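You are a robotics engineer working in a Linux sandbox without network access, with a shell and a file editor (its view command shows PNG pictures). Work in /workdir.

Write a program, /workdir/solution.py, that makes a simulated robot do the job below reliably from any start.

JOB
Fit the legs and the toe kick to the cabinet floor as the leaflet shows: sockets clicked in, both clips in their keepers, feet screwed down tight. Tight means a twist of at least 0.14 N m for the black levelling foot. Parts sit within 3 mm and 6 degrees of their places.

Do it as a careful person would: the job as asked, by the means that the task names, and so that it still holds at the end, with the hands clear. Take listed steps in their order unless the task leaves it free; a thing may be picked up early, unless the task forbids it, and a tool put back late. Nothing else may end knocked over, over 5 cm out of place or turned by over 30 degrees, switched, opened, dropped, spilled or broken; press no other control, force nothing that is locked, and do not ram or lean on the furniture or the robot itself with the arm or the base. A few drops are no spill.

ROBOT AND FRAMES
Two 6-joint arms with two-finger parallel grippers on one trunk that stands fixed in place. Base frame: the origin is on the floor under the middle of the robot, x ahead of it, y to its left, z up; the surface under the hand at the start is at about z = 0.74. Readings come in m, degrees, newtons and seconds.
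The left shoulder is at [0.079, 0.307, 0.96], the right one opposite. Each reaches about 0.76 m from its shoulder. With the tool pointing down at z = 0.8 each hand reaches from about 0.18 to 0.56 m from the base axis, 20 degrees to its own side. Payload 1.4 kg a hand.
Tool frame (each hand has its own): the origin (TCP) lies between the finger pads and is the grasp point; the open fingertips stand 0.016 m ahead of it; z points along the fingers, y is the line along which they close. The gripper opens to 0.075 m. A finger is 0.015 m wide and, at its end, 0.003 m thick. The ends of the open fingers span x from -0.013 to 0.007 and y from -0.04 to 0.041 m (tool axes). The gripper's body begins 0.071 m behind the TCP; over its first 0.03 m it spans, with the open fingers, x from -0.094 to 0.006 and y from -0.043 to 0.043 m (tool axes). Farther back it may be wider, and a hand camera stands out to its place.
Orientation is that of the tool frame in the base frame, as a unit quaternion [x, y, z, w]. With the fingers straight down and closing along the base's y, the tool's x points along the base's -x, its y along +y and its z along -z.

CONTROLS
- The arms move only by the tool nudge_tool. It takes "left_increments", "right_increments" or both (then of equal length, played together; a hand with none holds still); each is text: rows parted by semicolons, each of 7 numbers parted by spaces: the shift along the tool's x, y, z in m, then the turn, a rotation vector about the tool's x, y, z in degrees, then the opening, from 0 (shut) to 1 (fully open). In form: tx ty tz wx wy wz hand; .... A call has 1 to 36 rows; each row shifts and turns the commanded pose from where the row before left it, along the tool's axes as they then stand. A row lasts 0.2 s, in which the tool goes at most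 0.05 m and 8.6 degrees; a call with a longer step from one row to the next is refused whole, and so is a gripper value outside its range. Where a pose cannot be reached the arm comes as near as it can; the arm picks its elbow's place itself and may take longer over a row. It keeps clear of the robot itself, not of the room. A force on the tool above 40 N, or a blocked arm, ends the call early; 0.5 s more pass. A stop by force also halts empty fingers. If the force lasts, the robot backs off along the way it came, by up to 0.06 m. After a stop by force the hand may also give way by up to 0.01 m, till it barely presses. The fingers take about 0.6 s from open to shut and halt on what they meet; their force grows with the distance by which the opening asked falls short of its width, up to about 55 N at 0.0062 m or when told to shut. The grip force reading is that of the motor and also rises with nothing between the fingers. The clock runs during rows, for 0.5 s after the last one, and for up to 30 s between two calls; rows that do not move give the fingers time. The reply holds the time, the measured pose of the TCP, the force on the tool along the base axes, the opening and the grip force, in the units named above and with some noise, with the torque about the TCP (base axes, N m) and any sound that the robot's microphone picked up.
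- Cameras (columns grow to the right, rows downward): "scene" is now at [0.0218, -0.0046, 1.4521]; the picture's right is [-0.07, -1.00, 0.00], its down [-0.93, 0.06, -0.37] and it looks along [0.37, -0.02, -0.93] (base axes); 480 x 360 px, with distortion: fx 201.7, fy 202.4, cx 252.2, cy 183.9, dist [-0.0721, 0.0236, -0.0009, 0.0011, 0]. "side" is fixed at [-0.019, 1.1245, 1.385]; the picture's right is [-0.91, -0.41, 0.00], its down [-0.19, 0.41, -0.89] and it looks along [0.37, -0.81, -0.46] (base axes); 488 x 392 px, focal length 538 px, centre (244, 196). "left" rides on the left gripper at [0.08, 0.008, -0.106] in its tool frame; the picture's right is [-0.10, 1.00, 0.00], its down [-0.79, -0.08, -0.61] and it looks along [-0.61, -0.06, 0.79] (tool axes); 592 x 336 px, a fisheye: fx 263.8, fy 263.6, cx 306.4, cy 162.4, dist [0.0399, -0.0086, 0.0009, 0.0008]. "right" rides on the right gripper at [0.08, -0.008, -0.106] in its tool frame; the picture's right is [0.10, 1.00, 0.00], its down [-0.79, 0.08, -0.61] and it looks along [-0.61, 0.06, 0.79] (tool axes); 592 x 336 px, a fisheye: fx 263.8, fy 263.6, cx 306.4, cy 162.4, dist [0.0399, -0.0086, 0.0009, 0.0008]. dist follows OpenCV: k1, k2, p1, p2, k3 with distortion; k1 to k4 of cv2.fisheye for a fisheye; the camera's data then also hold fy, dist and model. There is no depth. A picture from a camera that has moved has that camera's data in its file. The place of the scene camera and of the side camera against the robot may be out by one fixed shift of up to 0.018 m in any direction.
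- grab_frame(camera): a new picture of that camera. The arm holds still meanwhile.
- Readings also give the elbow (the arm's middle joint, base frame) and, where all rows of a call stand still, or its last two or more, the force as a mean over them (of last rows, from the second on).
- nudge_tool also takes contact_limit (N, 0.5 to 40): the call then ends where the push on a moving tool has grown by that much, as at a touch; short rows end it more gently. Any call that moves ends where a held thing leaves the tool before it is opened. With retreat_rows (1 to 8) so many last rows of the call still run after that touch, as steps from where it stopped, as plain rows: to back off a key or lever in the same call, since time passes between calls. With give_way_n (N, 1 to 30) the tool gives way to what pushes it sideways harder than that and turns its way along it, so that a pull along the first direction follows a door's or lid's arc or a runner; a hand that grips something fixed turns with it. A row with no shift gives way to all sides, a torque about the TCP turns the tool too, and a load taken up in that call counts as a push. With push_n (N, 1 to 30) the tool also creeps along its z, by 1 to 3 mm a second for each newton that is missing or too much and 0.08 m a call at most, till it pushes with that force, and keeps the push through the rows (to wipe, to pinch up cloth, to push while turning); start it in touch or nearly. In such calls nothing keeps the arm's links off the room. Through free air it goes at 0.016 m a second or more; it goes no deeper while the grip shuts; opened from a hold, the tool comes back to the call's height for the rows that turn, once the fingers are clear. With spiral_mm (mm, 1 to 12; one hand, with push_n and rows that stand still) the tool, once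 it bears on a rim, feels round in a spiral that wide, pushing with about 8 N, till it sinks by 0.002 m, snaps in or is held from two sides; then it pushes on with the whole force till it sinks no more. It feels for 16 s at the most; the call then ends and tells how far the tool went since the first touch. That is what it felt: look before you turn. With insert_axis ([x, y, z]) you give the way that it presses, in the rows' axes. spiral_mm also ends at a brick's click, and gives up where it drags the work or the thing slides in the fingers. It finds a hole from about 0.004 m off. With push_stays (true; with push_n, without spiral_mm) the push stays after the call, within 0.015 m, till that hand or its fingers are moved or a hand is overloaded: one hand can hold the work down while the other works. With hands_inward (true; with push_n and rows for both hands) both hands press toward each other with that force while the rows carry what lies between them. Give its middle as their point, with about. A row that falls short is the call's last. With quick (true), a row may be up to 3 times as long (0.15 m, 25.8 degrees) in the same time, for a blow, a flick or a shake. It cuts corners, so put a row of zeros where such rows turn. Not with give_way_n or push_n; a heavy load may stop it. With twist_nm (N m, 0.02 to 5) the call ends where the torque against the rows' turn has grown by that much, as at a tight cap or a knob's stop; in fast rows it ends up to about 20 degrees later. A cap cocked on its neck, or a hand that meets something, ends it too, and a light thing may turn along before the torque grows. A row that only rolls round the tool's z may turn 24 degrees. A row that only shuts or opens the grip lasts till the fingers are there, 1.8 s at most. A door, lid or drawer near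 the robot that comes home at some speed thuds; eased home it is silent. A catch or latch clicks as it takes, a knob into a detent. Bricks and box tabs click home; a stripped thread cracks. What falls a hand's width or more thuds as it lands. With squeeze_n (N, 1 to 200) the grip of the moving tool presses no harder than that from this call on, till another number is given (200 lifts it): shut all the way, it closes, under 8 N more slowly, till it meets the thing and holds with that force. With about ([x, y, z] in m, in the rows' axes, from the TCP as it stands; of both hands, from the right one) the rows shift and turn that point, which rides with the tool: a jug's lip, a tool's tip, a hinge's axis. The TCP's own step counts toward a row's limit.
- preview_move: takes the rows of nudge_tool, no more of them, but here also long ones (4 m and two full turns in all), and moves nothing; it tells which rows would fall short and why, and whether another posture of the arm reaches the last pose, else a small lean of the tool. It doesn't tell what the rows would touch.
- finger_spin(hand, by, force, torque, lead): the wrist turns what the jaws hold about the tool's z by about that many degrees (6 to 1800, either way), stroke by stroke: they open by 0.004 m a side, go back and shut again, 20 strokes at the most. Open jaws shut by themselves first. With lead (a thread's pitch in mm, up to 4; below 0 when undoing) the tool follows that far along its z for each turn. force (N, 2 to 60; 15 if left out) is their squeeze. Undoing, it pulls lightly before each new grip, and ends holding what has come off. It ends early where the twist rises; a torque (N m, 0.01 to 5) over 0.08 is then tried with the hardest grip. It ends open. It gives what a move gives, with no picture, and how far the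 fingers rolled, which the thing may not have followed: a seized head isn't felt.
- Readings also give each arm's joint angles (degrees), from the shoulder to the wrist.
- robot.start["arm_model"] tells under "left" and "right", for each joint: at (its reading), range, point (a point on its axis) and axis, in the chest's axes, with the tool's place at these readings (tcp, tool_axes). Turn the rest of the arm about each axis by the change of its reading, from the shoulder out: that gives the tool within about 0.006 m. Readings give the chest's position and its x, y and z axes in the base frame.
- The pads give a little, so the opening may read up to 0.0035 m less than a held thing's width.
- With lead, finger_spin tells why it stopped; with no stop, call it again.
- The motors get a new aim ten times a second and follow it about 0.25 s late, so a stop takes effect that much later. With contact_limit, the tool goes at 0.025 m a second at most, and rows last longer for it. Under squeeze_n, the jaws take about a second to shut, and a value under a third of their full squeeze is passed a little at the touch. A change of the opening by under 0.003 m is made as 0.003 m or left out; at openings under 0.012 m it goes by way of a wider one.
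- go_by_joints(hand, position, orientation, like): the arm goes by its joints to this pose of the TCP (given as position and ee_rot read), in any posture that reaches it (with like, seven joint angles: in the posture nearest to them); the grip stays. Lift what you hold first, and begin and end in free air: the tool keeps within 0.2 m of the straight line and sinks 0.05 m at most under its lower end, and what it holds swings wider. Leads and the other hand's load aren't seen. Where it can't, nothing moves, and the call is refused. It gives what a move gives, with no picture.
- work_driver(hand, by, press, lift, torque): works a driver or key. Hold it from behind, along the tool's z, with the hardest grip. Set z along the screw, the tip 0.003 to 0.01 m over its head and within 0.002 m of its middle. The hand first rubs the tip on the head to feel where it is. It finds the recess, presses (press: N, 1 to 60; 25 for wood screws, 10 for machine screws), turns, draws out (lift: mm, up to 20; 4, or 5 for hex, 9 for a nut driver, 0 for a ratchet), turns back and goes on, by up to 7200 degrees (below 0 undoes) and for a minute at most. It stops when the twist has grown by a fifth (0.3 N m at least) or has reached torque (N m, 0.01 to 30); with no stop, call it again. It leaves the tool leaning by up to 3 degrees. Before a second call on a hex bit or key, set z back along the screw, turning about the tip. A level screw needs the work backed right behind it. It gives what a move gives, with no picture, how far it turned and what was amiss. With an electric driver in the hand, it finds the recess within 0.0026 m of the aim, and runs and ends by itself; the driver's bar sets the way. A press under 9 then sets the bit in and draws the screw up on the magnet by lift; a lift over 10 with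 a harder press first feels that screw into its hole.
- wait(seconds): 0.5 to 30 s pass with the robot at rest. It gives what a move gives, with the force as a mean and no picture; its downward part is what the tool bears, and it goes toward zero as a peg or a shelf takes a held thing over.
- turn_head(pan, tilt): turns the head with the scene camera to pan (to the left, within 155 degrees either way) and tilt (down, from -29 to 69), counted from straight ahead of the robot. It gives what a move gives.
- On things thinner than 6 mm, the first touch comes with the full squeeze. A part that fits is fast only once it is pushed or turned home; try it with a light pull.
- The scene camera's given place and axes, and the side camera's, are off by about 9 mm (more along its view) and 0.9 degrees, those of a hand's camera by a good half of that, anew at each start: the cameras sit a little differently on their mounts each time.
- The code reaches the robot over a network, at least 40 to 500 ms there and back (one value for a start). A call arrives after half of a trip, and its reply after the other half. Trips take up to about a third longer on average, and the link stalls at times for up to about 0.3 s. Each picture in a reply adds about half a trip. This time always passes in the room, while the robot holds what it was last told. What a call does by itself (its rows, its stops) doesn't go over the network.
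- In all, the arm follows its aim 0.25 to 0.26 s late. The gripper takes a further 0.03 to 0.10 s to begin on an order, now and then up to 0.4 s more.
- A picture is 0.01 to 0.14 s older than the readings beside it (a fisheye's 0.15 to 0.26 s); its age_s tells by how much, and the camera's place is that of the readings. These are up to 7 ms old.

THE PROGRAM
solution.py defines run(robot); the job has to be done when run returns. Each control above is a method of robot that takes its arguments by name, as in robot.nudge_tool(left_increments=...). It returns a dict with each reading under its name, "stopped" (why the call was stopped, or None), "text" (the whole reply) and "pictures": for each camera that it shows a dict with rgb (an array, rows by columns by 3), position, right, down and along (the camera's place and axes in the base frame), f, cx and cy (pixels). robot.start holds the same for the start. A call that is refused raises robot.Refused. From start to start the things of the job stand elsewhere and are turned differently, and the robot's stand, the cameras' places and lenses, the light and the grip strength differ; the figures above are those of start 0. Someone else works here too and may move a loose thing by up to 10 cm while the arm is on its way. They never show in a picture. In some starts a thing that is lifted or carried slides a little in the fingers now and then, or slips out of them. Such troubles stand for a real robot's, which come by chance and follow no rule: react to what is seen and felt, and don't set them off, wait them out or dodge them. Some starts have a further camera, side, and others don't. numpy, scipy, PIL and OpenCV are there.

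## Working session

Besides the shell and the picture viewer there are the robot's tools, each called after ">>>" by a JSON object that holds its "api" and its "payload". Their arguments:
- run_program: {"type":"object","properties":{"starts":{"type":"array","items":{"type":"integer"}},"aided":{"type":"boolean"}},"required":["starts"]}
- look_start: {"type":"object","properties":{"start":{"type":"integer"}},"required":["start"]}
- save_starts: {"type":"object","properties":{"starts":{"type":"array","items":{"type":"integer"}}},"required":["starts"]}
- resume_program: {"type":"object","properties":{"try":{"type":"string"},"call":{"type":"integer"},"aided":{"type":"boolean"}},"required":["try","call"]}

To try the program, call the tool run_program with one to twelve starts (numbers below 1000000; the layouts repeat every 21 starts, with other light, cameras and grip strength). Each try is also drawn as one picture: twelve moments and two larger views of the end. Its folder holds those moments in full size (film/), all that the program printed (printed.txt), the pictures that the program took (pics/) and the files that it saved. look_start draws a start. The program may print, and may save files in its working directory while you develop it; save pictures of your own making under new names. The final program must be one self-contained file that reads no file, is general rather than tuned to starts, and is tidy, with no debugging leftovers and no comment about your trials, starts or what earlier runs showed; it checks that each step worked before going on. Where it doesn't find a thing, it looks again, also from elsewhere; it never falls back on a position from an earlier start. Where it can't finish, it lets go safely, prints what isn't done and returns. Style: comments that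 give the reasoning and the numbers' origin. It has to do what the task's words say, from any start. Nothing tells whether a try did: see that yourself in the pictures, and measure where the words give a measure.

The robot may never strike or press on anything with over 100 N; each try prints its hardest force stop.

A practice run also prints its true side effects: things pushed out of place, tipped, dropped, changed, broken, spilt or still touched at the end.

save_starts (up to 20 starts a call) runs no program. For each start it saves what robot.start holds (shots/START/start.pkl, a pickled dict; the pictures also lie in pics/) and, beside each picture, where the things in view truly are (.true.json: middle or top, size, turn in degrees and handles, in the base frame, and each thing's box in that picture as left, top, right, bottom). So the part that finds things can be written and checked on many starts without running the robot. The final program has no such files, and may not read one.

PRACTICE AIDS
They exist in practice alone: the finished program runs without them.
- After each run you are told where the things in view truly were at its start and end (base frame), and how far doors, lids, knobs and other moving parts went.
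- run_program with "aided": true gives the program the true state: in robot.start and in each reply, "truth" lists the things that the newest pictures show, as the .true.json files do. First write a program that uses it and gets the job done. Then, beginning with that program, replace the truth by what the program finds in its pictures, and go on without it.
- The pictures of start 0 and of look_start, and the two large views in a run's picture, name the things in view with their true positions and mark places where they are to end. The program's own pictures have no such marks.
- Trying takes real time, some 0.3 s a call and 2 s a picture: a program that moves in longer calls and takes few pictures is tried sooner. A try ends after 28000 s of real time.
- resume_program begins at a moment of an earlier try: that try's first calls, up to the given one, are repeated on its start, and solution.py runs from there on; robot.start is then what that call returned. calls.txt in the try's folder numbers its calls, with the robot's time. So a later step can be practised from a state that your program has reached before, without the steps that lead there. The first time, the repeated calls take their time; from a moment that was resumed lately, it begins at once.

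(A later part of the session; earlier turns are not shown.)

```bash
cd /workdir && cat src/p6_arm.py src/p7_survey.py
```

```text
# -------------------------------------------------------------------------------------- arms

# N m per radian, from the joints' deflection under known loads.
STIFFNESS = np.array([330, 330, 370, 13.5, 13, 8])


class Arm:
    """One arm. Aim is the pose last commanded and read_pose the one that the motors tell;
    pose is where the tool truly is, as far as the calibration knows."""

    def __init__(self, name, scene):
        self.name, self.side, self.scene = name, SIDES[name], scene
        self.read(scene.robot.start)
        self.aim, self.opening, self.lead = self.read_pose, FULL_OPENING, np.zeros(6)
        self.mount = inverse(self.read_pose) @ camera_pose(scene.robot.start["pictures"][name])
        self.load_width, self.load_as_taken, self.mishaps = 0, LEVEL, []

    def read(self, reply):
        def value(key):
            return np.array(reply[f"{self.name}_{key}"], float)

        self.read_pose = shift(value("position"))
        self.read_pose[:3, :3] = Rotation.from_quat(value("ee_rot")).as_matrix()
        q, s = value("joint angles"), self.side
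        self.joints = np.array([-s * q[0], q[1], q[3], q[4], s * (q[5] - 90), s * q[6]])
        self.width, self.force = float(value("gripper_width")), value("force")
        self.torque = value("ft_torque")

    @property
    def pose(self):
        return self.scene.calibration.correction(self.name, self.joints) @ self.read_pose

    def joints_at(self, M):
        """The joint readings at which the tool truly is at M."""
        calibration = self.scene.calibration
        return joints_for(self.side, inverse(calibration.base(self.name)) @ M) - calibration.offsets(self.name)

    def pose_at(self, q):
        calibration = self.scene.calibration
        return calibration.base(self.name) @ tool_at(self.side, q + calibration.offsets(self.name))

    def call(self, control, **arguments):
        reply = getattr(self.scene.robot, control)(**arguments)
        for arm in self.scene.arms.values():
            arm.read(reply)
        self.scene.snapped |= "snap" in reply["text"]
        return reply

    def send(self, aims, opening=None, rest=0, **options):
        """Command these poses in turn, then some rows of rest. The reply's "short" tells
        whether the call ended early."""
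        self.opening = self.opening if opening is None else min(opening, FULL_OPENING)
        steps, last = [], self.aim
        for aim in aims:
            distance, angle = gap(last, aim)
            # A row may go 0.05 m and 8.6 degrees.
            for pose in between(last, aim, 1 + int(max(distance / 0.04, angle / 8))):
                steps.append(untwist(inverse(last) @ pose))
                last = pose
        steps += [np.zeros(6)] * rest
        for k in range(0, len(steps), 36):
            rows = "; ".join("%.5f %.5f %.5f %.3f %.3f %.3f %.4f"
                             % (*d[:3], *np.degrees(d[3:]), self.opening / FULL_OPENING)
                             for d in steps[k:k + 36])
            reply = self.call("nudge_tool", **{self.name + "_increments": rows}, **options)
            reply["short"] = bool(reply["stopped"]) or "out of reach" in reply["text"]
            if reply["short"]:
                last = self.read_pose
                break
        self.aim = last
        thing = self.load
        if thing and not self.opening and (self.width < self.load_width - 0.008 or "left the tool" in reply["text"]):
            self.scene.things.remove(thing)
            self.scene.last_loss = self.pose[:3, 3]
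            raise Trouble(f"the {thing.kind.name} slipped out of the fingers")
        return reply

    def as_read(self, M):
        return inverse(self.scene.calibration.correction(self.name, self.joints_at(M))) @ M

    def follow(self, poses, opening=None, rest=1):
        """Go through true poses in free air."""
        reply = self.send([self.as_read(M) for M in poses], opening, rest)
        if reply["short"]:
            raise Trouble(f"the {self.name} arm was stopped on its way: {reply['stopped'] or 'out of reach'}")

    def off(self, goal, point):
        """What is missing to a goal: the shift of a point of the tool, and the turn (base axes)."""
        pose = self.pose
        return np.r_[carry(goal, point) - carry(pose, point), untwist(goal @ inverse(pose))[3:]]

    def nudged(self, motion, point):
        """The aim after such a motion."""
        centre = carry(self.aim, point)
        return shift(centre) @ twist(motion) @ shift(-centre) @ self.aim

    def settle(self, goal, point=PAD, within=0.001, degrees=1.0, tries=6):
        """Friction leaves the tool millimetres from its aim: move the aim until it is there.
        Each try backs off by more than every joint's friction and comes again the same way,
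        so that the friction is the same each time."""
        for _ in range(tries):
            off = self.off(goal, point)
            if norm(off[:2]) < within and abs(off[2]) < 0.0015 and np.degrees(norm(off[3:])) < degrees:
                return
            aim = self.nudged(off, point)
            away = tool_at(self.side, joints_for(self.side, shift(0.007 * UP) @ aim) + [0.5, 0, 0, 0, -1.4, 1.5])
            if self.send([away, away, *between(away, aim, 2)], rest=1)["short"]:
                return

    def anchor(self, pose):
        """Note how far the aim has to lead, against friction and weight, to be at this true pose."""
        self.lead = joints_for(self.side, self.aim) - self.joints_at(pose)

    def bent(self, pose, point, force, torque=(0, 0, 0)):
        """The aim at which the soft joints, held at a true pose, exert a force at a point of the
        tool and a torque (base axes)."""
        q = self.joints_at(pose)
        bend = jacobian(self.side, q, point).T @ np.r_[force, torque] / STIFFNESS
        return tool_at(self.side, q + self.lead + np.degrees(bend))

    def work(self, point, moves, opening=None, rest=1, **options):
        """Go through true poses, each with the loads that the tool is to exert there."""
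        return self.send([self.bent(pose, point, *loads) for pose, *loads in moves], opening, rest, **options)

    # -- finding a way

    @property
    def load(self):
        return next((thing for thing in self.scene.things if thing.holder is self), None)

    def points(self, opening):
        """Points of the hand and of what it holds, in the tool frame."""
        if self.load is None:
            return hand_points(opening)
        return np.vstack([hand_points(self.width), carry(self.load.X, self.load.kind.points)])

    def clearance(self, tools, opening, obstacles):
        """The level of clearance that the empty hand has at each of these poses."""
        hand = hand_points(opening)
        # The robot keeps clear of its platform by its own readings, not by the truth.
        x, _, z = carry(tool_at(self.side, self.joints_at(tools)), hand).T
        edge, _, top = PLATFORM.points.max(0)
        return obstacles.level(carry(tools, hand), 0.001) * ~((x < edge + 0.001) & (z < top)).any(0)

    def route(self, goal, opening):
        """A way up and out of the present pose, across by the joints, and down to the goal."""
        obstacles = Obstacles(self.scene.heights())
        points = np.vstack([self.points(opening), self.points(self.opening)])

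        def ways_out(M):
            outward = unit((M[:3, 3] - shoulder(self.side)) * [1, 1, 0])
            for up, out in itertools.product((0, 0.025, 0.05, 0.08, 0.12, 0.17, 0.23),
                                             (0, -0.04, -0.09, -0.15, 0.04, 0.09)):
                way = np.array(between(M, shift(up * UP + out * outward) @ M, 6 if up or out else 1))
                q = self.joints_at(way)
                # Straight up nothing can be in the way.
                if joint_room(q).min() > min(1, joint_room(self.joints_at(M)) - 0.01) and (
                        not out or obstacles.level(carry(way, points), 0.004).min() >= 2):
                    yield up + 1.5 * abs(out), list(way), q[-1]

        pairs = sorted(itertools.product(ways_out(self.pose), list(ways_out(goal))),
                       key=lambda pair: pair[0][0] + pair[1][0])
        for margin, level in ((0.025, 5), (0.012, 3)):
            for (_, up, first), (_, down, last) in pairs:
                across = self.pose_at(np.linspace(first, last, 3 + int(np.abs(last - first).max() / 2)))
                if obstacles.level(carry(across, points), margin).min() >= level:
                    return thinned([self.pose, *up, *across, *down[::-1], goal])
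        raise Trouble(f"no free way for the {self.name} hand")

    def travel(self, goal, opening=None):
        """Go to a pose in free air; the other arm gets out of the way first."""
        for other in self.scene.arms.values():
            if other is not self and gap(goal, self.home)[0] > 0.01:
                other.park()
        opening = self.opening if opening is None else opening
        self.follow(self.route(goal, opening), opening, rest=2)

    @property
    def home(self):
        """Beside the robot, out of the head camera's view of the table."""
        return hand_pose((0.16, 0.52 * self.side, 1.0), 60 * self.side, 0)

    @property
    def parked(self):
        return gap(self.pose, self.home)[0] < 0.04

    def park(self):
        if not self.parked:
            self.travel(self.home)

    def view_points(self, point, distance, obstacles):
        """Poses at which the tool points at a place from a distance, with their costs and rolls.
        That puts the place into the half of the picture that the fingers leave free."""
        headings, pitches, nearer = (a.ravel() for a in np.meshgrid(
            np.arange(-180, 180, 15), np.arange(-20, 61, 10), (0, 0.05, 0.1, 0.16)))
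        poses = hand_pose(point, headings, pitches) @ shift(np.outer(distance + nearer, -UP))
        q = self.joints_at(poses)
        cost = (pitches / 40) ** 2 + 12 * nearer + np.abs(q[:, 4]) / 60 + np.abs(q[:, 5]) / 200
        fit = np.flatnonzero(joint_room(q) > 6)
        fit = fit[obstacles.level(carry(poses[fit], self.points(FULL_OPENING)), 0.03) == 5]
        return poses[fit], cost[fit], q[fit, 5]


def thinned(poses):
    """As few of the poses as keep the steps within a row's length; corners stay."""
    kept = [poses[0]]
    for before, pose, after in zip(poses, poses[1:], poses[2:]):
        distance, angle = gap(kept[-1], after)
        so_far, on = pose[:3, 3] - kept[-1][:3, 3], after[:3, 3] - pose[:3, 3]
        if distance > 0.035 or angle > 7.5 or (min(norm(so_far), norm(on)) > 0.001
                                               and unit(so_far) @ unit(on) < 0.8):
            kept.append(pose)
    return kept[1:] + [poses[-1]]


# ------------------------------------------------------------------------------------ survey

class Survey(Scene):
    """The scene together with the arms that go and look at it."""

    def __init__(self, robot):
        super().__init__(robot)
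        self.arms = {name: Arm(name, self) for name in SIDES}

    def views(self, point, distance, thing=None, count=3):
        """Hand pictures of a place, each from another side, the best first. If a thing is
        given, from where the others hide little of it."""
        obstacles, choices, eyes = Obstacles(self.heights()), [], []
        for arm in self.arms.values():
            poses, costs, _ = arm.view_points(point, distance, obstacles)
            for k in np.argsort(costs)[:40 * (arm.load is None)]:
                eye = carry(poses[k], CAMERA_PLACE)
                hidden = 0 if thing is None else 1 - self.unhidden(shift(eye), thing, self.standing([thing])).mean()
                choices.append((costs[k] + 6 * hidden + 0.6 * arm.parked, eye, arm, poses[k]))
        for _, eye, arm, pose in sorted(choices, key=lambda choice: choice[0]):
            if count and all(norm(eye - used) > 0.08 for used in eyes):
                eyes.append(eye)
                try:
                    arm.travel(pose, FULL_OPENING)
                except Trouble:
                    if len(eyes) > 3:
                        raise
                    continue
                count -= 1
                view = self.picture(arm.name)
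                self.see_panel(view)
                yield view

    def overview(self):
        for arm in self.arms.values():
            arm.park()
        return self.picture("scene")

    def begin(self, pan):
        self.calibration, self.things = Calibration(), []
        # The hands start well above the table and go outward and back from there.
        for arm in self.arms.values():
            ends = joints_for(arm.side, np.array([arm.aim, arm.home]))
            arm.follow(thinned(tool_at(arm.side, np.linspace(*ends, 30))))
        self.robot.turn_head(pan=pan, tilt=62)
        view = self.picture("scene")
        self.see_platform(view)
        self.map_mat(view)
        self.find_panel(view)
        self.map_fixtures(view)
        for arm in self.arms.values():
            self.calibrate(arm)
        # Now that the hands have placed the panel, the head's picture can be placed by it.
        view.pose = self.calibration.camera(view)
        self.map_mat(view)
        self.find(view, (BOARDS,), 2)
        self.find(view, SMALL_KINDS, 2)
        self.map_fixtures(view)

    def calibrate(self, arm):
        """Views of the panel with the wrist turned three ways sort out the joints' errors."""
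        for roll in (0, 70, -70):
            poses, costs, rolls = arm.view_points(self.panel[:3, 3] + mm(-30, 60 * arm.side, 0), 0.19,
                                                  Obstacles(self.heights()))
            arm.travel(poses[np.argmin(costs + np.abs(rolls - roll) / 15)])
            view = self.picture(arm.name)
            self.see_fingers(view)
            self.see_panel(view)

    def inspect(self):
        """Take a closer look at what only the head has seen, from the right to the left."""
        for _ in range(14):
            rough = [t for t in self.loose() if t.seen_from > 0.6 and t.kind is not BOARDS]
            if not rough:
                return
            thing = min(rough, key=lambda t: t.middle[1])
            near = [t.middle for t in rough if norm(t.middle - thing.middle) < 0.16]
            for view in self.views(np.mean(near, 0), 0.16, count=1):
                self.review(view)
            thing.seen_from = min(thing.seen_from, 0.59)

    def look_round(self):
        """See from the head what has changed on the table."""
        view = self.overview()
        if not self.see_panel(view):
            self.find_panel(view)
            self.inspect_panel()
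        self.things = [t for t in self.things if t.holder is not None or not self.has_left(view, t)]
        if BOARDS in self.missing():
            self.find(view, (BOARDS,), 2)
        self.find(view, SMALL_KINDS, 2)
        self.inspect()

    def inspect_panel(self):
        for _ in self.views(self.panel[:3, 3], 0.19, count=2):
            pass

    def search(self, wanting):
        """Go over the table with the hand cameras for as long as some kinds are wanting."""
        places = [p for p in grid((220, 660), (-480, 480), (750, 750), 240) if self.mat[cells(p)]]
        for point in [self.last_loss] + sorted(places, key=lambda p: norm(p - self.last_loss)):
            for view in self.views(point, 0.14, count=1) if wanting() else ():
                self.review(view)
                if BOARDS in wanting():
                    self.find(view, (BOARDS,), 0.6)
```

```bash
cd /workdir && cat src/p8_plan.py; cat hooks.py
```

```text
# ---------------------------------------------------------------------------------- planning

HOVER = 0.05
# By how much the fingers stand wider than the part as they come and go.
GAPE = 0.014
# The cost of keeping none, one, ... all of the clearances from the things around.
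CROWDING = np.array([np.inf, 5, 1.6, 0.6, 0.2, 0])
# What has to be free around a panel that is moved.
PANEL_ROOM = Shape([box((-200, 200), (-135, 135), (0, 99), BLACK)], DARK)


class Access:
    """For a part at a pose: what each grasp (columns) costs each arm (rows), and its tool pose."""

    def __init__(self, arms, kind, pose, obstacles, lift=HOVER):
        self.pose, self.widths = pose, kind.widths
        tools = pose @ kind.alike[:, None] @ kind.grasps
        lean = 180 - tilt(tools)
        costs = np.full((len(arms),) + lean.shape, np.inf)
        for cost, arm in zip(costs, arms):
            near = np.nonzero(lean < 62)
            q = arm.joints_at(tools[near])
            room = np.minimum(joint_room(q), joint_room(arm.joints_at(shift(lift * UP) @ tools[near])))
            # The wrist is soft, so a leaning tool presses badly; at the end of a range it
            # cannot correct its place.
            value = (lean[near] / 30) ** 2 + 6 / np.maximum(room, 1) + (q[:, 5] / 200) ** 2
            for width in np.unique(kind.widths):
                k = np.flatnonzero((room > 2) & (kind.widths[near[1]] == width))
                chosen = near[0][k], near[1][k]
                cost[chosen] = value[k] + CROWDING[arm.clearance(tools[chosen], width + GAPE, obstacles)]
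            # What has gone wrong once is likely to go wrong again if it is done the same way.
            for M in arm.mishaps:
                cost += 2 * (norm((tools - M)[..., :3, 3]) < 0.08) * (norm((tools - M)[..., :3, :3]).max(-1) < 0.35)
        self.costs = costs.min(1)
        self.tools = tools[costs.argmin(1), np.arange(len(kind.grasps))]


class Move:
    """One pick and place: the tool's poses at both ends, and where the part is to be."""

    def __init__(self, arms, thing, start, target, costs):
        self.index = np.unravel_index(costs.argmin(), costs.shape)
        self.thing, self.arm, self.cost = thing, arms[self.index[0]], costs[self.index]
        self.pick, self.place, self.target = start.tools[self.index], target.tools[self.index], target.pose
        self.width, self.final = start.widths[self.index[1]], False
        # Fingers that go down beside the board come along their own line, to keep clear of it.
        self.way_up = -self.pick[:3, 2] / -self.pick[2, 2] if thing.kind is BOARDS else UP
        self.top = carry(start.pose, thing.kind.points)[:, 2].max() - carry(self.pick, FINGER_POINTS)[:, 2].min()
        self.hover = self.raised(max(HOVER, self.top + 0.02))

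    def raised(self, height):
        return shift(height * self.way_up) @ self.pick


class Scoop:
    """A way to draw a part nearer that no grasp reaches. Laid on its side, one finger over the
    other, the hand reaches 5 cm farther: there it nips the part's near edge and drags it."""

    def __init__(self, arm, thing, heading, lean, roll, obstacles):
        self.arm, self.thing, self.final = arm, thing, False
        points = carry(thing.pose, thing.kind.points)
        outward, sideways, _ = rot(2, heading)[:3, :3].T
        offsets = points - thing.pose[:3, 3]
        near = (offsets @ outward)[np.abs(offsets @ sideways) < 0.012].min()
        # The lower tip goes 5 mm past the near edge, 3 mm over the table.
        tip = thing.pose[:3, 3] + (near + 0.005) * outward
        tip[2] = points[:, 2].min() + 0.003
        frame = hand_pose(tip, heading, lean) @ rot(2, roll)
        x, y, z = carry(inverse(frame), points).T
        upper = np.sign(frame[2, 1])
        self.width = min((upper * y)[(z < 0.005) & (np.abs(x) < 0.02)].max() + 0.004, FULL_OPENING)
        self.pick = frame @ shift([0.002, upper * (self.width / 2 + 0.0035), -0.0165])
        self.hover = shift(0.02 * UP) @ self.pick @ shift(-HOVER * UP)
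        drags = shift(np.outer(np.arange(0, 0.105, 0.01), -outward))
        beside = obstacles.level(carry(drags, points), -0.006)
        free = (arm.clearance(shift(0.002 * UP) @ drags @ self.pick, self.width, obstacles) > 0) \
            & (beside >= np.minimum(np.maximum.accumulate(beside), 2))
        steps = np.argmin(np.r_[free, False])
        self.drag = drags[steps - 1]
        room = joint_room(arm.joints_at(np.array([self.pick, self.hover, self.drag @ self.pick]))).min()
        self.cost = 30 + 6 / room + abs(lean - 60) / 10 - steps if room > 2 and steps > 3 else np.inf


class Planner(Survey):
    # Poses through which the panel is about to be moved.
    panel_track = ()

    def seats(self, kind):
        """Poses of the fitted parts in the panel's frame."""
        if kind is BOARDS:
            return [shift(mm(0, -99.8, 0))]
        height = {SOCKETS: 0, LEGS: 6, CLIPS: 22, FEET: 84 - 14.6}[kind]
        return [shift(mm(x, y, height)) for x, y in SOCKET_PLACES[-kind.count:]]

    def spots(self, thing, heights):
        """Free, level places where a part can be put down to be taken in another way."""
        kind, found = thing.kind, []
        floor = np.where(self.mat, heights, 9).astype(np.float32)
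        for seat in self.seats(SOCKETS):
            stamp(floor, Shape([box((-50, 50), (-40, 40), (0, 99), BLACK)], DARK), self.panel @ seat)
        stamp(floor, BOARD, self.panel @ self.seats(BOARDS)[0])
        for pose in self.panel_track:
            stamp(floor, PANEL_ROOM, pose)
        points = grid((200, 640), (-480, 480), (0, 0), 20)
        for R in rot(2, np.arange(0, 360 / len(kind.alike), 15 if kind is BOARDS else 45)):
            R, taken = R @ kind.rests[0][0], []
            outline = carry(R, kind.points)[::3]
            around = np.vstack([outline + step for step in grid((-14, 14), (-14, 14), (0, 0), 14)])
            under = floor[cells(points[:, None] + around)]
            # The middle of the table first, as both hands reach it.
            for k in sorted(np.flatnonzero(np.ptp(under, axis=1) < 0.002),
                            key=lambda k: norm(points[k] - [0.38, 0, 0])):
                if under[k].max() < self.support(points[k]) + 0.002 and len(taken) < 14 \
                        and all(norm(points[k] - p) > 0.085 for p in taken):
                    taken.append(points[k])
                    found.append(shift(points[k] + self.support(points[k]) * UP) @ R)
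        return found

    def heights_when_fitted(self, thing):
        """The heights around a loose part by the time at which it will be wanted."""
        heights = self.heights([thing])
        for kind in LEAFLET_ORDER[:LEAFLET_ORDER.index(thing.kind) + 1]:
            for seat in self.seats(kind) if kind is not BOARDS or thing.kind is not BOARDS else ():
                stamp(heights, kind.shape, self.panel @ seat)
        return heights

    def access(self, thing, heights=None):
        """The grasps of a loose part where it lies."""
        heights = self.heights([thing]) if heights is None else heights
        # A part that is measured as sunk into the table shows that the table is that much lower.
        sunk = max(0, TABLE - carry(thing.pose, thing.kind.points)[:, 2].min())
        start = Access(self.arms.values(), thing.kind, thing.pose, Obstacles(heights - sunk))
        # A hand that already hovers over a part keeps to its plan unless another is far better.
        for costs, tools, arm in zip(start.costs, start.tools, self.arms.values()):
            costs += np.minimum(norm((shift(HOVER * UP) @ tools - arm.pose)[:, :3].reshape(-1, 12)
                                     * np.tile([1, 1, 1, 10], 3)), 1)
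        return start

    def plan_aside(self, thing):
        """The cheapest move of a part, loose or held, to some free spot near it."""
        arm, heights = thing.holder, self.heights([thing])
        arms = [arm] if arm else list(self.arms.values())
        kind = thing.kind.held_as(thing.X, arm.load_width) if arm else thing.kind
        start, obstacles, moves = None if arm else self.access(thing), Obstacles(self.heights_when_fitted(thing)), []
        for X in self.spots(thing, heights):
            stage = Access(arms, kind, X, obstacles)
            costs = stage.costs + kind.costs + 5 * norm(X[:3, 3] - thing.middle) + (0 if arm else start.costs)
            moves.append(Move(arms, thing, start or stage, stage, costs))
        return self.cheapest(moves, [] if arm else [thing], f"there is no way to put the {kind.name} aside")

    @staticmethod
    def lies_on(thing, kind, seat):
        """Whether a thing lies on a part's seat (base frame) or within a finger's breadth of it."""
        place = cKDTree(carry(seat, kind.points)[:, :2])
        return place.query(carry(thing.pose, thing.kind.points)[:, :2])[0].min() < 0.015

    def goal(self, kind, seat, heights):
        """The grasps at a seat, and what each costs for the fitting itself."""
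        goal = Access(self.arms.values(), kind, seat, Obstacles(heights), kind.stroke + 0.025)
        # Beyond 30 degrees of lean the wrist gives way so much under a push that parts jam.
        return goal, (2 * goal.costs + np.maximum(150 - tilt(goal.tools), 0) / 2 + kind.blindness
                      + np.where(kind.costs > 1, np.inf, kind.costs))

    def panel_way(self):
        """The shift of the panel, if any is needed, that brings the toe kick's place within reach."""
        def cost(nearer):
            return self.goal(BOARDS, shift([-nearer, 0, 0]) @ self.panel @ self.seats(BOARDS)[0], self.fixed)[1].min()

        def rubbing(way):
            track = carry(shift(np.outer((0.3, 0.6, 1), way)) @ self.panel, grid((-195, 195), (-120, 120), (0, 0), 5))
            return (self.fixed[cells(track)] > TABLE + 0.005).sum() + 500 * abs(way[1])

        if cost(0) < 6:
            return None
        nearer = next((d for d in np.arange(0.02, 0.15, 0.01) if cost(d) < 3.5), 0.15)
        return min((np.array([-nearer, y, 0]) for y in np.arange(-0.03, 0.031, 0.005)), key=rubbing)

    def plan(self, kind, seat):
        """The first move of the cheapest way to bring one of the loose parts to its seat."""
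        arms = list(self.arms.values())
        # A part of this kind that lies on the seat has to be the one, or it would be in the way.
        things = [thing for thing in self.loose(kind) if self.lies_on(thing, kind, seat)] or self.loose(kind)
        if not things:
            raise Trouble(f"no {kind.name} is to be found")
        goal, to_go = self.goal(kind, seat, self.heights(things if len(things) == 1 else ()))
        if not np.isfinite(to_go).any():
            raise Trouble(f"no hand reaches the seat of the {kind.name}")
        starts, moves = {}, []
        for thing in things:
            start = starts[thing] = self.access(thing)
            moves.append(Move(arms, thing, start, goal, start.costs + to_go))
            moves[-1].final = True
        if moves and min(move.cost for move in moves) < to_go.min() + 5:
            return min(moves, key=lambda move: move.cost)

        # Putting a part down on the way costs 4; twice is the most that is planned for.
        for thing, start in starts.items():
            if not np.isfinite(start.costs).any():
                continue
            heights = self.heights([thing])
            obstacles = Obstacles(heights)
            stages = [Access(arms, kind, X, obstacles) for X in self.spots(thing, heights)]
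            onward = to_go
            for _ in range(2):
                values = [stage.costs + kind.costs + 4 + (stage.costs + onward).min() for stage in stages]
                onward = np.min([to_go, *values], 0)
            moves += [Move(arms, thing, start, stage, start.costs + value) for stage, value in zip(stages, values)]
            if min(move.cost for move in moves) < to_go.min() + 10:
                break
        return self.cheapest(moves, things, f"no {kind.name} can be taken")

    def cheapest(self, moves, things, complaint):
        """The cheapest of the moves or, if none can be made, of the ways to scoop one of the things."""
        best = min(moves, key=lambda move: move.cost, default=None)
        if best is None or np.isinf(best.cost):
            best = min((s for thing in things for s in self.scoops(thing)), key=lambda s: s.cost, default=None)
        if best is None or np.isinf(best.cost):
            raise Trouble(complaint)
        return best

    def scoops(self, thing):
        arm = min(self.arms.values(), key=lambda arm: norm(thing.middle - shoulder(arm.side)))
        x, y, _ = thing.middle - shoulder(arm.side)
        obstacles = Obstacles(self.heights([thing]))
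        headings = np.degrees(np.arctan2(y, x)) + np.arange(-40, 41, 10)
        return [Scoop(arm, thing, *way, obstacles) for way in itertools.product(headings, (55, 60, 65), (90, -90))
                if np.hypot(x, y) > 0.62 and thing.kind is not BOARDS]
# ---- development hooks
import time as _time, pickle as _pickle, json as _json, glob as _glob, os as _os, traceback as _tb
np.set_printoptions(precision=1,suppress=True,linewidth=220)
_LOG=open('log.txt','w',buffering=1); _T0=_time.time(); _ST=int(_os.getcwd().split('start')[-1].split('_')[0])
def log(*a): print('%4.0f'%(_time.time()-_T0),*a,file=_LOG)
def kname(n): return [k for k in('socket','foot','clip','board','panel','leg') if k in n][0].replace('board','toe kick')
def yaw(X): return np.degrees(np.arctan2(X[1,0],X[0,0]))
def fmt(X): return '%s %s'%(np.round(X[:3,3]*1000,1),np.round(np.degrees(Rotation.from_matrix(X[:3,:3]).as_rotvec()),1))
_CENTRE={'socket':5.5,'leg':39,'foot':15.5}
class Dev:
    t=0; truth=[]; pics=0; calls=0; scene=None; last=None
def truth0():
    T={}
    for f in _glob.glob(f'/workdir/shots/{_ST%21}/pics/*.true.json'):
        for t in _json.load(open(f))['things']: T[(t['name'],tuple(t['centre']))]=t
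    return list(T.values())
def versus(t,tr):
    if not tr: return '%s %s t%.0f'%(t.kind.name,np.round(t.middle*1000).astype(int),tilt(t.pose))
    u=min(tr,key=lambda u:norm(u['centre']-t.middle)); per=360/len(t.kind.alike); dy=(yaw(t.pose)-u['yaw']+per/2)%per-per/2
    return '%s%s %s y%.0f t%.0f/%d d%.2f'%(t.kind.name,'' if kname(u['name'])==t.kind.name else '!='+kname(u['name']),np.round((t.middle-u['centre'])*1000).astype(int),dy if per>20 else 0,tilt(t.pose),u['tilt'],t.seen_from)
def panel_versus(S,tr):
    for u in tr:
        if 'panel' in u['name']: return 'panel err %s %.1f'%(np.round((S.panel[:3,3]-u['centre'])*1000-[0,0,9],1),(yaw(S.panel)-u['yaw']+180)%360-180)
def draw(v,bodies,s=2):
    im=cv2.resize((255*(v.rgb[:,:,::-1]/255.)**0.7).astype('uint8'),None,fx=s,fy=s,interpolation=cv2.INTER_CUBIC)
    for i,(sh,X) in enumerate(bodies):
        if sh in (HOUSING,PLATFORM): continue
        for p in Outline(v,sh,X,bodies[:i]+bodies[i+1:],1).uv: cv2.circle(im,tuple(int(a) for a in np.round((p+.5)*s-.5)),int(s>=4),(0,0,255),-1)
    return np.ascontiguousarray(im[::-1,::-1] if v.fisheye else im)
def state(S):
    import copy
    c=S.calibration
    return dict(cal=dict(c.__dict__),mat=S.mat,fixed=S.fixed,mats=dict(S.mats),start=getattr(S,'panel_start',None),
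      things=[(t.kind.name,t.X,t.cov,t.seen_from,None if t.holder is None else 'panel' if t.holder is c else t.holder.name) for t in S.things],done=[t.done for t in S.things],
      arms={n:{k:v for k,v in a.__dict__.items() if k!='scene'} for n,a in S.arms.items()})
def restore(S,d):
    S.calibration.__dict__.update(d['cal']); S.mat,S.fixed,S.mats=d['mat'],d['fixed'],d['mats']; K={k.name:k for k in(*SMALL_KINDS,BOARDS)}; S.things=[]; S.panel_start=d.get('start')
    for n,a in d['arms'].items(): S.arms[n].__dict__.update(a)
    for k,X,cov,sf,h in d['things']:
        t=Thing(K[k],X,cov,sf); t.holder=None if h is None else S.calibration if h=='panel' else S.arms[h]; S.things.append(t)
    for t,x in zip(S.things,d.get('done',[])): t.done=x
def dump(o,name):
    import gzip
    with gzip.open(name,'wb',1) as f: _pickle.dump(o,f)
def undump(name):
    import gzip
    return _pickle.load(gzip.open(name,'rb'))
class Spy:
    def __init__(s,robot): s.r=robot; s.start=robot.start; s.Refused=robot.Refused; Dev.truth=robot.start.get('truth',[])
    def __getattr__(s,name):
        def f(**k):
            r=getattr(s.r,name)(**k); Dev.calls+=1
            if name=='grab_frame': Dev.pic=r['pictures'][k['camera']]; Dev.truth=r.get('truth',[])
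            if name!='grab_frame': Dev.t=r.get('t',0)
            extra=[l for l in r['text'].split('\n') if not l.startswith(('t:','left_','right_','left joints','right joints','chest','head pan','stops so far'))]
            if extra and name!='grab_frame': log('  call',Dev.calls,name,{a:b for a,b in k.items() if 'incr' not in a},' | '.join(extra)[:400])
            return r
        return f
def wrap(cls,name):
    def deco(g):
        old=getattr(cls,name); setattr(cls,name,lambda *a,**k:g(old,*a,**k))
    return deco
@wrap(Scene,'picture')
def _(old,S,name):
    v=old(S,name); Dev.pics+=1; Dev.scene=S
    d=state(S); d['mat']=d['fixed']=None
    dump(dict(pic=Dev.pic,name=name,state=d,truth=Dev.truth),'v%03d.gz'%Dev.pics); log('picture',Dev.pics,name,'call',Dev.calls); return v
@wrap(Calibration,'learn')
def _(old,c,predict,view,fit):
    X,cov=c.expect(predict,view); old(c,predict,view,fit)
    log('  learn',predict.__name__,'q%.2f s%.2f n%.0f'%(fit.quality,fit.score,fit.support),fmt(inverse(X)@fit.X),'off',c.offsets(view.name) if view.name in SIDES else '',panel_versus(Dev.scene,Dev.truth) if c.panel is not None else '')
@wrap(Scene,'see')
def _(old,S,view,thing,*a,**k):
    X=thing.pose; r=old(S,view,thing,*a,**k); f=Dev.last
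    log('  see',r,'q%.2f s%.2f n%.0f c%.2f'%(f.quality,f.score,f.support,f.colours()[0] if f.support else 0),fmt(inverse(X)@thing.pose),versus(thing,Dev.truth)); return r
@wrap(Scene,'add')
def _(old,S,thing):
    old(S,thing)
    if thing.seen_from<0.6 or thing.kind is BOARDS: log('  add',versus(thing,Dev.truth))
_best_fit=best_fit
def best_fit(*a,**k):
    Dev.last=_best_fit(*a,**k); return Dev.last
def guarded(f):
    def run(robot):
        try: f(Spy(robot))
        except (Exception,TooMany): log(_tb.format_exc()); print(_tb.format_exc()[-300:])
    return run
@wrap(Arm,'settle')
def _(old,A,goal,point=PAD,*a,**k):
    n=Dev.calls; r=old(A,goal,point,*a,**k); o=A.off(goal,point); log('  settle',Dev.calls-n,o[:3]*1000,np.degrees(o[3:])); return r
def _planned(old,S,*a):
    t0=_time.time(); m=old(S,*a); kind=m.thing.kind
    if isinstance(m,Scoop):
        log('plan SCOOP',kind.name,np.round(m.thing.middle*1000).astype(int),m.arm.name,'c%.1f w%.0f lean%.0f'%(m.cost,m.width*1000,180-tilt(m.pick)),m.arm.joints_at(m.pick),m.drag[:3,3]*1000); return m
    hp=lambda M:'lean%.0f room%.0f roll%.0f'%(180-tilt(M),joint_room(m.arm.joints_at(M)),m.arm.joints_at(M)[5])
    log('plan',kind.name,np.round(m.thing.middle*1000).astype(int),m.arm.name,'c%.1f g%d w%.1f'%(m.cost,m.index[1],kind.costs[m.index[1]]),hp(m.pick),'->',hp(m.place),np.round(m.target[:3,3]*1000).astype(int),'final' if m.final else 'STAGE','%.1fs'%(_time.time()-t0)); return m
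wrap(Planner,'plan')(_planned); wrap(Planner,'plan_aside')(_planned)
def checkpoint(S,name=''):
    dump(state(S),'cp_%d.gz'%Dev.calls); log('CHECKPOINT',name,Dev.calls)
def resumed(robot,run,call,cls=None):
    pics=_pickle.load(open(f'/workdir/shots/{_ST%21}/start.pkl','rb'))['pictures']; robot.start=dict(robot.start,pictures=pics)
    S=(cls or Job)(robot); restore(S,undump(f'/workdir/runs/{run}/cp_{call}.gz')); Dev.scene=S; Dev.calls=call; Dev.resumed=True; return S
def stat(A,goal,thing,tag):
    o=A.off(goal,thing.X[:3,3]); log(tag,'off',o[:3]*1000,np.degrees(o[3:]),'F',A.force,'w%.1f'%(A.width*1000),'aim-read',(A.aim-A.read_pose)[:3,3]*1000)
def true_in(t,seat):
    P=[u for u in Dev.truth if 'panel' in u['name']]; 
    if not P or not Dev.truth: return 'no truth'
    P=P[0]; u=min(Dev.truth,key=lambda u:norm(u['centre']-t.middle)); S=Dev.scene
    F=shift(np.add(P['centre'],[0,0,.009]))@rot(2,np.clip((yaw(S.panel)-P['yaw']+180)%360-180,-.5,.5)+P['yaw'])@seat
    c={'socket':(0,0,5.5),'leg':(0,0,39),'foot':(0,0,15.5),'clip':(0,-11,10),'toe kick':(0,4,42.5)}[t.kind.name]; per=360/len(t.kind.alike)
    return 'TRUE %s y%.0f t%d'%(carry(inverse(F),u['centre'])*1000-c,(u['yaw']-yaw(F)+per/2)%per-per/2,u['tilt'])
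def rel(t,seat):
    S=Dev.scene; X=min(inverse(S.panel@seat)@t.pose@t.kind.alike,key=lambda X:gap(X,LEVEL)[1]); return fmt(X)+' '+true_in(t,seat)
def seat_of(t): return min(Dev.scene.seats(t.kind),key=lambda X:norm(((Dev.scene.panel@X)[:3,3]-t.pose[:3,3])[:2]))
def read_rel(t): return fmt(min(inverse(Dev.scene.panel@seat_of(t))@t.pose@t.kind.alike,key=lambda X:gap(X,LEVEL)[1]))
@wrap(Arm,'work')
def _(old,A,*a,**k):
    r=old(A,*a,**k); log('>>   work',Dev.calls,read_rel(A.load) if A.load else '','F',A.force,'T',np.round(r[A.name+'_ft_torque'],2).tolist(),'w%.1f'%(A.width*1000)); return r
@wrap(Job,'watch')
def _(old,S,t):
    try: return old(S,t)
    finally: log('>> watch',Dev.pics,'q%.2f'%Dev.last.quality,rel(t,seat_of(t)))
@wrap(Job,'lower')
def _(old,S,t,most):
    A=t.holder; o=A.send; z=[]
    def send(*a,**k):
        r=o(*a,**k); z.append((round(A.pose[2,3]*1000,1),round(A.force[2],1))); return r
    A.send=send; old(S,t,most); del A.send; log('>> lower',' '.join('%.1f:%.1f'%p for p in z),read_rel(t))
@wrap(Job,'step')
def _(old,S,kind,seat):
    checkpoint(S); log('== STEP',kind.name,np.round((S.panel@seat)[:2,3]*1000),'call',Dev.calls,'t%.0f'%Dev.t,'cpu%.0f'%_time.process_time()); old(S,kind,seat)
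    t=S.in_seat(kind,seat); log('== result',kind.name,t and t.done,t and rel(t,seat))
@wrap(Job,'note')
def _(old,S,trouble):
    log('!! TROUBLE',trouble,'call',Dev.calls,'pic',Dev.pics,' '.join(f.name for f in _tb.extract_tb(trouble.__traceback__) if f.name not in('_','<lambda>','_planned'))); old(S,trouble); checkpoint(S)
    if not isinstance(trouble,Trouble): log(_tb.format_exc())
    Dev.troubles=getattr(Dev,'troubles',0)+1
    if Dev.troubles>=MAX_TROUBLES: raise TooMany('too many troubles')
MAX_TROUBLES=9
class TooMany(BaseException): pass
@wrap(Job,'gather')
def _(old,S):
    if not Dev.resumed: surveyed(S)
    old(S)
Dev.resumed=False
def surveyed(S):
    tr=truth0(); dump(state(S),'survey.gz'); log('== survey',panel_versus(S,tr),len(S.things),[k.name for k in S.missing()],'; '.join(versus(t,tr) for t in S.things))
@wrap(Job,'stroke')
def _(old,S,sweep,h):
    r=old(S,sweep,h); log('>> stroke',sweep.arm.name,sweep.headings[[0,-1]],'lean%.0f'%(180-tilt(sweep.grasp)),r[0],'%.0f h%.1f'%(r[1],r[2]*1000)); return r
@wrap(Job,'measure')
def _(old,S,t,v):
    r=old(S,t,v); log('>> measure',Dev.pics,r,'q%.2f'%Dev.last.quality,rel(t,seat_of(t))); return r
@wrap(Job,'measure_board')
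def _(old,S,t):
    old(S,t); log('>> check_board',rel(t,seat_of(t)))
@wrap(Job,'grasp')
def _(old,S,m,*a):
    old(S,m,*a); log('>> grasped',m.thing.kind.name,'w%.1f'%(m.arm.width*1000),'call',Dev.calls)
_run=run
run=guarded(_run)
def go_on(robot,name,call):
    S=resumed(robot,name,call); start=S.panel_start
    def prepare():
        if start is not None: S.panel_start=start
        if any(a.load or not a.opening for a in S.arms.values()): S.recover()
        if not any(t.done for t in S.things): Job.prepare(S)
    S.prepare=prepare; S.work(); S.finish()
for _n in ('draw_panel','push_panel','draw_nearer'):
    @wrap(Job,_n)
    def _(old,S,a,_n=_n):
        checkpoint(S); log('== ',_n,a*1000 if _n!='draw_nearer' else '','call',Dev.calls); old(S,a); log('== done',_n,fmt(S.panel),panel_versus(S,Dev.truth))
def at_picture(robot,run,n,call):
    pics=_pickle.load(open(f'/workdir/shots/{_ST%21}/start.pkl','rb'))['pictures']; robot.start=dict(robot.start,pictures=pics)
    S=Job(robot); d=undump(f'/workdir/runs/{run}/v%03d.gz'%n)['state']; s=undump(f'/workdir/runs/{run}/survey.gz'); d['mat'],d['fixed']=s['mat'],s['fixed']
    restore(S,d); Dev.scene=S; Dev.calls=call; Dev.resumed=True; return S
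```

```bash
cd /workdir && sed -n 1,330p src/p9_job.py
```

```text
# ---------------------------------------------------------------------------------- handling

class Handler(Planner):
    """Taking, carrying and putting down."""

    def approach(self, plan):
        """Hover, look and plan anew, until a picture from right above bears the plan out."""
        view = None
        for _ in range(8):
            move = plan()
            distance, angle = gap(move.arm.pose, move.hover)
            if view is not None and move.thing.seen_in == view.number and distance < 0.02 and angle < 20:
                return move
            move.arm.travel(move.hover, FULL_OPENING)
            count = len(self.loose(move.thing.kind))
            view = self.picture(move.arm.name)
            self.see_panel(view)
            self.review(view, move.thing)
            if len(self.loose(move.thing.kind)) < count and move.thing.kind in self.missing():
                self.last_loss = move.thing.middle
                raise Trouble(f"a {move.thing.kind.name} is no longer where it was")
        raise Trouble(f"no good view of a {move.thing.kind.name}")

    def close_on(self, move):
        """Go down from the hover and shut the fingers. By how much the tool missed its pose."""
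        arm, thing = move.arm, move.thing
        obstacles = Obstacles(self.heights([thing]))
        # As wide as the things around allow; the robot judges its way by the present opening.
        openings = np.minimum(move.width + GAPE * np.array([2.5, 2, 1.5, 1]), FULL_OPENING)
        opening = max(openings, key=lambda w: min(3, arm.clearance(move.pick[None], w, obstacles)[0]))
        arm.send([], opening, rest=2)
        # The tool rests up to a centimetre off its aim, so it settles before the tips pass the top.
        arm.settle(move.raised(move.top + 0.006), within=0.002, degrees=2, tries=3)
        # Fingers that stop too wide have caught a socket's plate or a holder, and try higher up.
        for height in (0, 0.003):
            arm.settle(move.raised(height), within=0.0015, degrees=1.5, tries=4)
            missed = untwist(inverse(move.pick) @ arm.pose)
            arm.send([], 0, rest=2, squeeze_n=200)
            excess = arm.width - move.width + 0.0015
            if abs(excess) < 0.005:
                return missed
            if excess < 0 or height:
                raise Trouble(f"the fingers closed to {arm.width:.3f} m on the {thing.kind.name}")
            arm.send([], opening, rest=3)

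    def grasp(self, move, lift=HOVER):
        arm, thing, missed = move.arm, move.thing, self.close_on(move)
        # The pads centre the part and square it up, but leave it free to turn about their line.
        thing.holder, thing.X = arm, inverse(move.pick @ twist(missed * [1, 0, 1, 0, 1, 0])) @ thing.pose
        arm.load_width, arm.load_as_taken = move.width, thing.X
        thing.cov = spread_in(spread((1.5, 0.7, 1.5), (1.5, 2, 3)), shift(-PAD) @ thing.X)
        if thing.kind is BOARDS:
            # From within its own plane the camera cannot tell the board's height and slope.
            thing.cov = spread_in(spread((0.5, 0.7, 0.5), (0.7, 0.2, 2)), shift(-PAD) @ thing.X)
        arm.follow([shift(h * lift * UP) @ arm.pose for h in (0.2, 0.5, 1)], rest=0)

    def watch(self, thing):
        """Measure panel and held part in one picture; the part may have slid in the fingers."""
        view = self.picture(thing.holder.name)
        panel_seen = self.see_panel(view)
        slacks = [spread(0.2, 0.15), spread((0.2, 1, 0.2), (3, 0.2, 3))] if thing.kind is BOARDS else \
            [spread((0.5, 0.3, 0.5), (0.5, 1, 0.5)), spread((4, 1, 4), (3, 12, 3))]
        if not self.see(view, thing, *(spread_in(slack, shift(-PAD) @ thing.X) for slack in slacks)):
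            raise Trouble(f"the {thing.kind.name} is not in the fingers as it should be")
        return panel_seen

    def holding_at(self, thing, target):
        """The tool's pose, near its present one, that brings its load to a target."""
        tools = target @ thing.kind.alike @ inverse(thing.X)
        return min(tools, key=lambda M: gap(M, thing.holder.pose)[1])

    def let_go(self, thing, holder):
        arm = thing.holder
        arm.send([], arm.load_width + GAPE, rest=3)
        thing.hand_to(holder)
        thing.cov = thing.cov + spread(1.5, 1.5)
        self.withdraw(arm)

    def withdraw(self, arm):
        arm.follow([shift(h * UP) @ arm.pose for h in (0.01, 0.025, HOVER)], rest=2)

    def lower(self, thing, most):
        """Go down in small steps until the thing is felt to stand."""
        arm, borne = thing.holder, []
        for _ in range(int(most / 0.002)):
            arm.send([shift(-0.002 * UP) @ arm.aim], rest=2)
            borne.append(arm.force[2])
            # The first step only turns the joints' friction round.
            if borne[-1] > min(borne[1:], default=np.inf) + (7 if thing.kind is BOARDS else 4):
                return

    def set_down(self, move):
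        arm, thing, height = move.arm, move.thing, 0.008
        arm.travel(shift(0.025 * UP) @ move.place)
        try:
            self.watch(thing)
        except Trouble:
            # How it hangs is not known then, so the feeling for the table starts higher up.
            height = 0.025
        arm.settle(shift(height * UP) @ self.holding_at(thing, move.target), thing.tip, 0.003, 2, tries=2)
        self.lower(thing, height + 0.014)
        self.let_go(thing, None)

    def draw_nearer(self, scoop):
        arm, thing, back = scoop.arm, scoop.thing, shift(-0.02 * UP)
        arm.send([], scoop.width, rest=2)
        arm.settle(scoop.pick @ back, within=0.0015, degrees=2, tries=4)
        arm.send([arm.aim @ inverse(back)], rest=2)
        arm.send([], 0, rest=4, squeeze_n=15)
        arm.send(between(arm.aim, shift(0.003 * UP) @ scoop.drag @ arm.aim, 10), rest=2)
        arm.send([], scoop.width, rest=3, squeeze_n=200)
        arm.send([arm.aim @ back @ back, shift(0.02 * UP) @ arm.aim @ back @ back])
        # It may have tipped or stayed behind, so it is found anew.
        self.things.remove(thing)
        self.last_loss = carry(scoop.drag, thing.middle)
        for view in self.views(self.last_loss, 0.12, count=1):
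            self.review(view)

    def put_aside(self, thing):
        """A closer look may replace a thing by a new entry, so it is known by kind and place."""
        def plan():
            if not self.loose(thing.kind):
                raise Trouble(f"the {thing.kind.name} is not there")
            return self.plan_aside(min(self.loose(thing.kind), key=lambda t: norm(t.middle - thing.middle)))

        self.carry_out(self.approach(plan))

    def carry_out(self, move):
        if isinstance(move, Scoop):
            return self.draw_nearer(move)
        self.grasp(move)
        if move.final:
            move.arm.travel(shift((move.thing.kind.stroke + 0.025) * UP) @ move.place)
        else:
            self.set_down(move)

    def bring(self, kind, seat):
        """Take a part and carry it over its seat, if need be putting it down on the way."""
        for _ in range(7):
            other = next((thing for thing in self.loose()
                          if thing.kind is not kind and self.lies_on(thing, kind, self.panel @ seat)), None)
            if other:
                self.put_aside(other)
                continue
            self.search(lambda: [kind] * (not self.loose(kind)))
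            move = self.approach(lambda: self.plan(kind, self.panel @ seat))
            self.carry_out(move)
            if move.final:
                return move.thing
        raise Trouble(f"the {kind.name} cannot be brought to its seat")

    def endangered(self, thing):
        """Whether a part is out of reach, or will be once others are fitted, and can be fetched now."""
        if thing.kind not in (LEGS, CLIPS, FEET) or self.access(thing, self.heights_when_fitted(thing)).costs.min() \
                < min(self.access(thing).costs.min() + 3, 99):
            return False
        try:
            return bool(self.plan_aside(thing))
        except Trouble:
            return False

    def gather(self):
        for _ in range(6):
            thing = next(filter(self.endangered, self.loose()), None)
            if thing is None:
                return
            self.put_aside(thing)

    # -- moving the panel

    def draw_panel(self, way):
        """Clear the way, then pull with a hand on each near socket, so that it does not turn."""
        self.panel_track = shift(np.outer((0, 1), way)) @ self.panel
        room = np.zeros(MAP_SHAPE, np.float32)
        for pose in self.panel_track:
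            stamp(room, PANEL_ROOM, pose)
        for _ in self.things[:]:
            thing = next((t for t in self.loose() if room[cells(carry(t.pose, t.kind.points))].any()), None)
            if thing:
                self.put_aside(thing)
        self.panel_track = ()
        sockets = sorted((t for t in self.things if t.kind is SOCKETS and t.done), key=lambda t: t.middle[0])
        for arm in self.arms.values():
            arm.park()
        for arm in self.arms.values():
            socket = max(sockets[:2], key=lambda t: arm.side * t.middle[1])
            access = Access([arm], SOCKETS, socket.pose, Obstacles(self.heights([socket])))
            move = self.cheapest([Move([arm], socket, access, access, access.costs + SOCKETS.costs)], [],
                                 "no hand can pull the panel")
            arm.follow(arm.route(move.hover, FULL_OPENING), FULL_OPENING, rest=2)
            self.see_panel(self.picture(arm.name))
            self.close_on(move)
            arm.anchor(arm.pose)
        holds = {arm: arm.pose for arm in self.arms.values()}
        # It slides at about 10 N; the hands take turns, 6 mm at a time.
        for share in np.linspace(0, 1, 2 + int(norm(way) / 0.006)):
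            for arm, hold in holds.items():
                arm.work(PAD, [(shift(share * way) @ hold, 5 * unit(way))], rest=0)
        moved = np.mean([carry(arm.pose, PAD) - carry(hold, PAD) for arm, hold in holds.items()], 0)
        for arm, hold in holds.items():
            arm.work(PAD, [(shift(moved) @ hold, 0 * UP)])
        for arm in holds:
            arm.send([], FULL_OPENING, rest=3)
            self.withdraw(arm)
        self.panel_moved(moved)

    def push_panel(self, way):
        """Push it away with the flat of the shut fingers, on the middle of its near edge."""
        across = self.panel[:3, 1] * np.sign(self.panel[0, 1])
        edge = self.panel[:3, 3] - 0.124 * unit(way) / (unit(way) @ across) - 0.012 * UP
        poses = hand_pose(edge, np.degrees(np.arctan2(across[1], across[0])) + [90, -90], 0) @ shift(-2 * PAD)
        arm, pose = max(itertools.product(self.arms.values(), poses), key=lambda choice: joint_room(
            choice[0].joints_at(shift(np.outer((0, 1), way)) @ choice[1])).min())
        back = shift(-0.015 * unit(way))
        arm.travel(shift(HOVER * UP) @ back @ pose, FULL_OPENING)
        self.see_panel(self.picture(arm.name))
        arm.send([], 0, rest=2, squeeze_n=200)
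        arm.settle(back @ pose, within=0.002, degrees=2, tries=3)
        arm.anchor(back @ pose)
        arm.work(PAD, [(pose, force * unit(way)) for force in (0, 3, 6)]
                 + [(shift(s * way) @ pose, 9 * unit(way)) for s in np.linspace(0, 1, 2 + int(norm(way) / 0.004))])
        moved = carry(arm.pose, 2 * PAD) - carry(pose, 2 * PAD)
        arm.work(PAD, [(shift(moved) @ M @ pose, 0 * UP) for M in (LEVEL, back)])
        self.withdraw(arm)
        self.panel_moved(moved)

    def panel_moved(self, moved):
        self.calibration.panel = shift(moved * [1, 1, 0]) @ self.calibration.panel
        self.calibration.loosen_panel(6, 2)
        self.inspect_panel()


# ----------------------------------------------------------------------------------- fitting

# Of the foot's thread, from its fall per turn.
PITCH = 0.0025
# N m as read. The joints' friction may make up half of it, which leaves well over 0.14.
TIGHT = 0.45
# The opening in which the fingers pass round the foot's disc.
ROUND_THE_FOOT = 0.064


class Sweep:
    """The longest clockwise turn about a seat's axis that an arm can make with a grasp."""

    STEP = 7.5

    def __init__(self, arm, seat, grasp, obstacles):
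        self.arm, self.seat, self.grasp = arm, seat, grasp
        self.tip = inverse(grasp)[:3, 3]
        headings = -np.arange(0, 720, self.STEP)
        tools = self.pose(headings, 0)
        free = np.minimum(*(joint_room(arm.joints_at(self.pose(headings, h))) for h in (0, 0.04))) > 4
        free[free] = arm.clearance(tools[free], ROUND_THE_FOOT, obstacles) >= 2
        runs = [list(run) for ok, run in itertools.groupby(range(len(free)), free.__getitem__) if ok]
        self.headings = headings[max(runs, key=len, default=[0])]
        # Strokes for the thread's 3.6 turns, and a leaning tool is less exact.
        self.cost = 1300 / (np.ptp(self.headings) + 1) + ((180 - tilt(grasp)) / 25) ** 2 + 2 * arm.parked

    def pose(self, heading, height):
        return shift(height * UP) @ self.arm.scene.panel @ self.seat @ rot(2, heading) @ self.grasp

    def way(self, start, end):
        return np.linspace(start, end, 2 + int(abs(end - start) / self.STEP))

    def reached(self):
        """The heading at which the tool is now."""
        middle = self.headings.mean()
        return middle + np.degrees(untwist(self.arm.pose @ inverse(self.pose(middle, 0)))[5])


class Fitter(Handler):
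    """The leaflet's steps. A seat is a pose in the panel's frame."""

    def line_up(self, thing, target, height, within, degrees=1.0):
        """Bring a held part to a height over a target in the panel's frame."""
        arm = thing.holder
        if not self.watch(thing):
            raise Trouble("the panel is not where it was")
        goal = self.holding_at(thing, self.panel @ target)
        slid = norm(carry(thing.X, thing.kind.shape.middle) - carry(arm.load_as_taken, thing.kind.shape.middle))
        if joint_room(arm.joints_at(goal)) < -1.5 or slid > 0.012 or tilt(inverse(arm.load_as_taken) @ thing.X) > 15:
            raise Trouble(f"as the {thing.kind.name} sits in the fingers, it cannot be fitted")
        arm.settle(shift(height * UP) @ goal, thing.tip, within, degrees, tries=5)
        arm.anchor(shift(height * UP) @ goal)
        return goal

    def enter(self, thing, seat, stirs, depth=0.009):
        """Get a part's tip into the mouth of its seat, and to some depth."""
        arm, stroke = thing.holder, thing.kind.stroke
        self.line_up(thing, seat, stroke + 0.007, 0.002)
        # A camera measures worst along its view, so later tries go a little short and long.
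        sight = unit(carry(inverse(self.panel @ seat) @ arm.pose, CAMERA_PLACE) * [1, 1, 0])
        for offset, stir in zip(mm(0, 0, 1.5, -1.5, -1.5, 1.5), itertools.cycle(stirs)):
            goal = self.line_up(thing, seat @ shift(offset * sight), stroke + 0.0025, 0.0008)

            def at(depth):
                return shift((stroke - depth) * UP) @ goal

            # The tip rests on the rim and is pushed sideways all round, under a load that eases
            # and grows again: at some moment it slides, and drops in. Stir is that push in N.
            k = np.arange(28 * (stir > 0))
            down, side = np.interp(k, (0, 17, 27), (7, 2, 7)), np.interp(k, (0, 6, 21, 27), (0.4, 1, 0.9, 0.3)) * stir
            circling = [(at(0), (s * np.cos(a), s * np.sin(a), -f)) for a, s, f in zip(np.radians(60) * k, side, down)]
            arm.work(thing.tip, [(at(0), 0 * UP), (at(0.0015), 0 * UP)] + circling
                     + [(at(depth * share), -3 * UP) for share in (1 / 3, 2 / 3, 1)])
            # Under a push the links bend, unseen by the motors, by a millimetre for each 4 N.
            if max(arm.force[2] - 3, 0) / 4000 - arm.off(at(depth), thing.tip)[2] < min(0.0045, depth / 2):
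                return goal
            arm.work(thing.tip, [(at(-h), 0 * UP) for h in (0, 0.003, 0.006)])
        raise Trouble(f"the {thing.kind.name} does not find its seat")

    def push_home(self, thing, goal, force):
        """Press ever harder until a snap is heard or the force is reached, then ease off."""
        arm, depth = thing.holder, thing.kind.stroke - 0.009
        moves = [(shift(h * UP) @ goal, -3 * UP) for h in np.linspace(depth, 0, 2 + int(depth / 0.006))]
        reached = 3
        for asked in range(min(force, 18), 55, 6):
            reply = arm.work(thing.tip, moves + [(goal, -f * UP) for f in np.arange(reached, asked + 1, 3)])
            moves, reached = [], asked
            if self.snapped or reply["short"] or arm.force[2] > force:
                break
        arm.work(thing.tip, [(goal, -f * UP) for f in np.linspace(reached, 2, 5)])

    def fit_socket(self, seat):
        socket = self.bring(SOCKETS, seat)
        self.snapped = False
        self.push_home(socket, self.enter(socket, seat, (0, 3.5)), 33)
```

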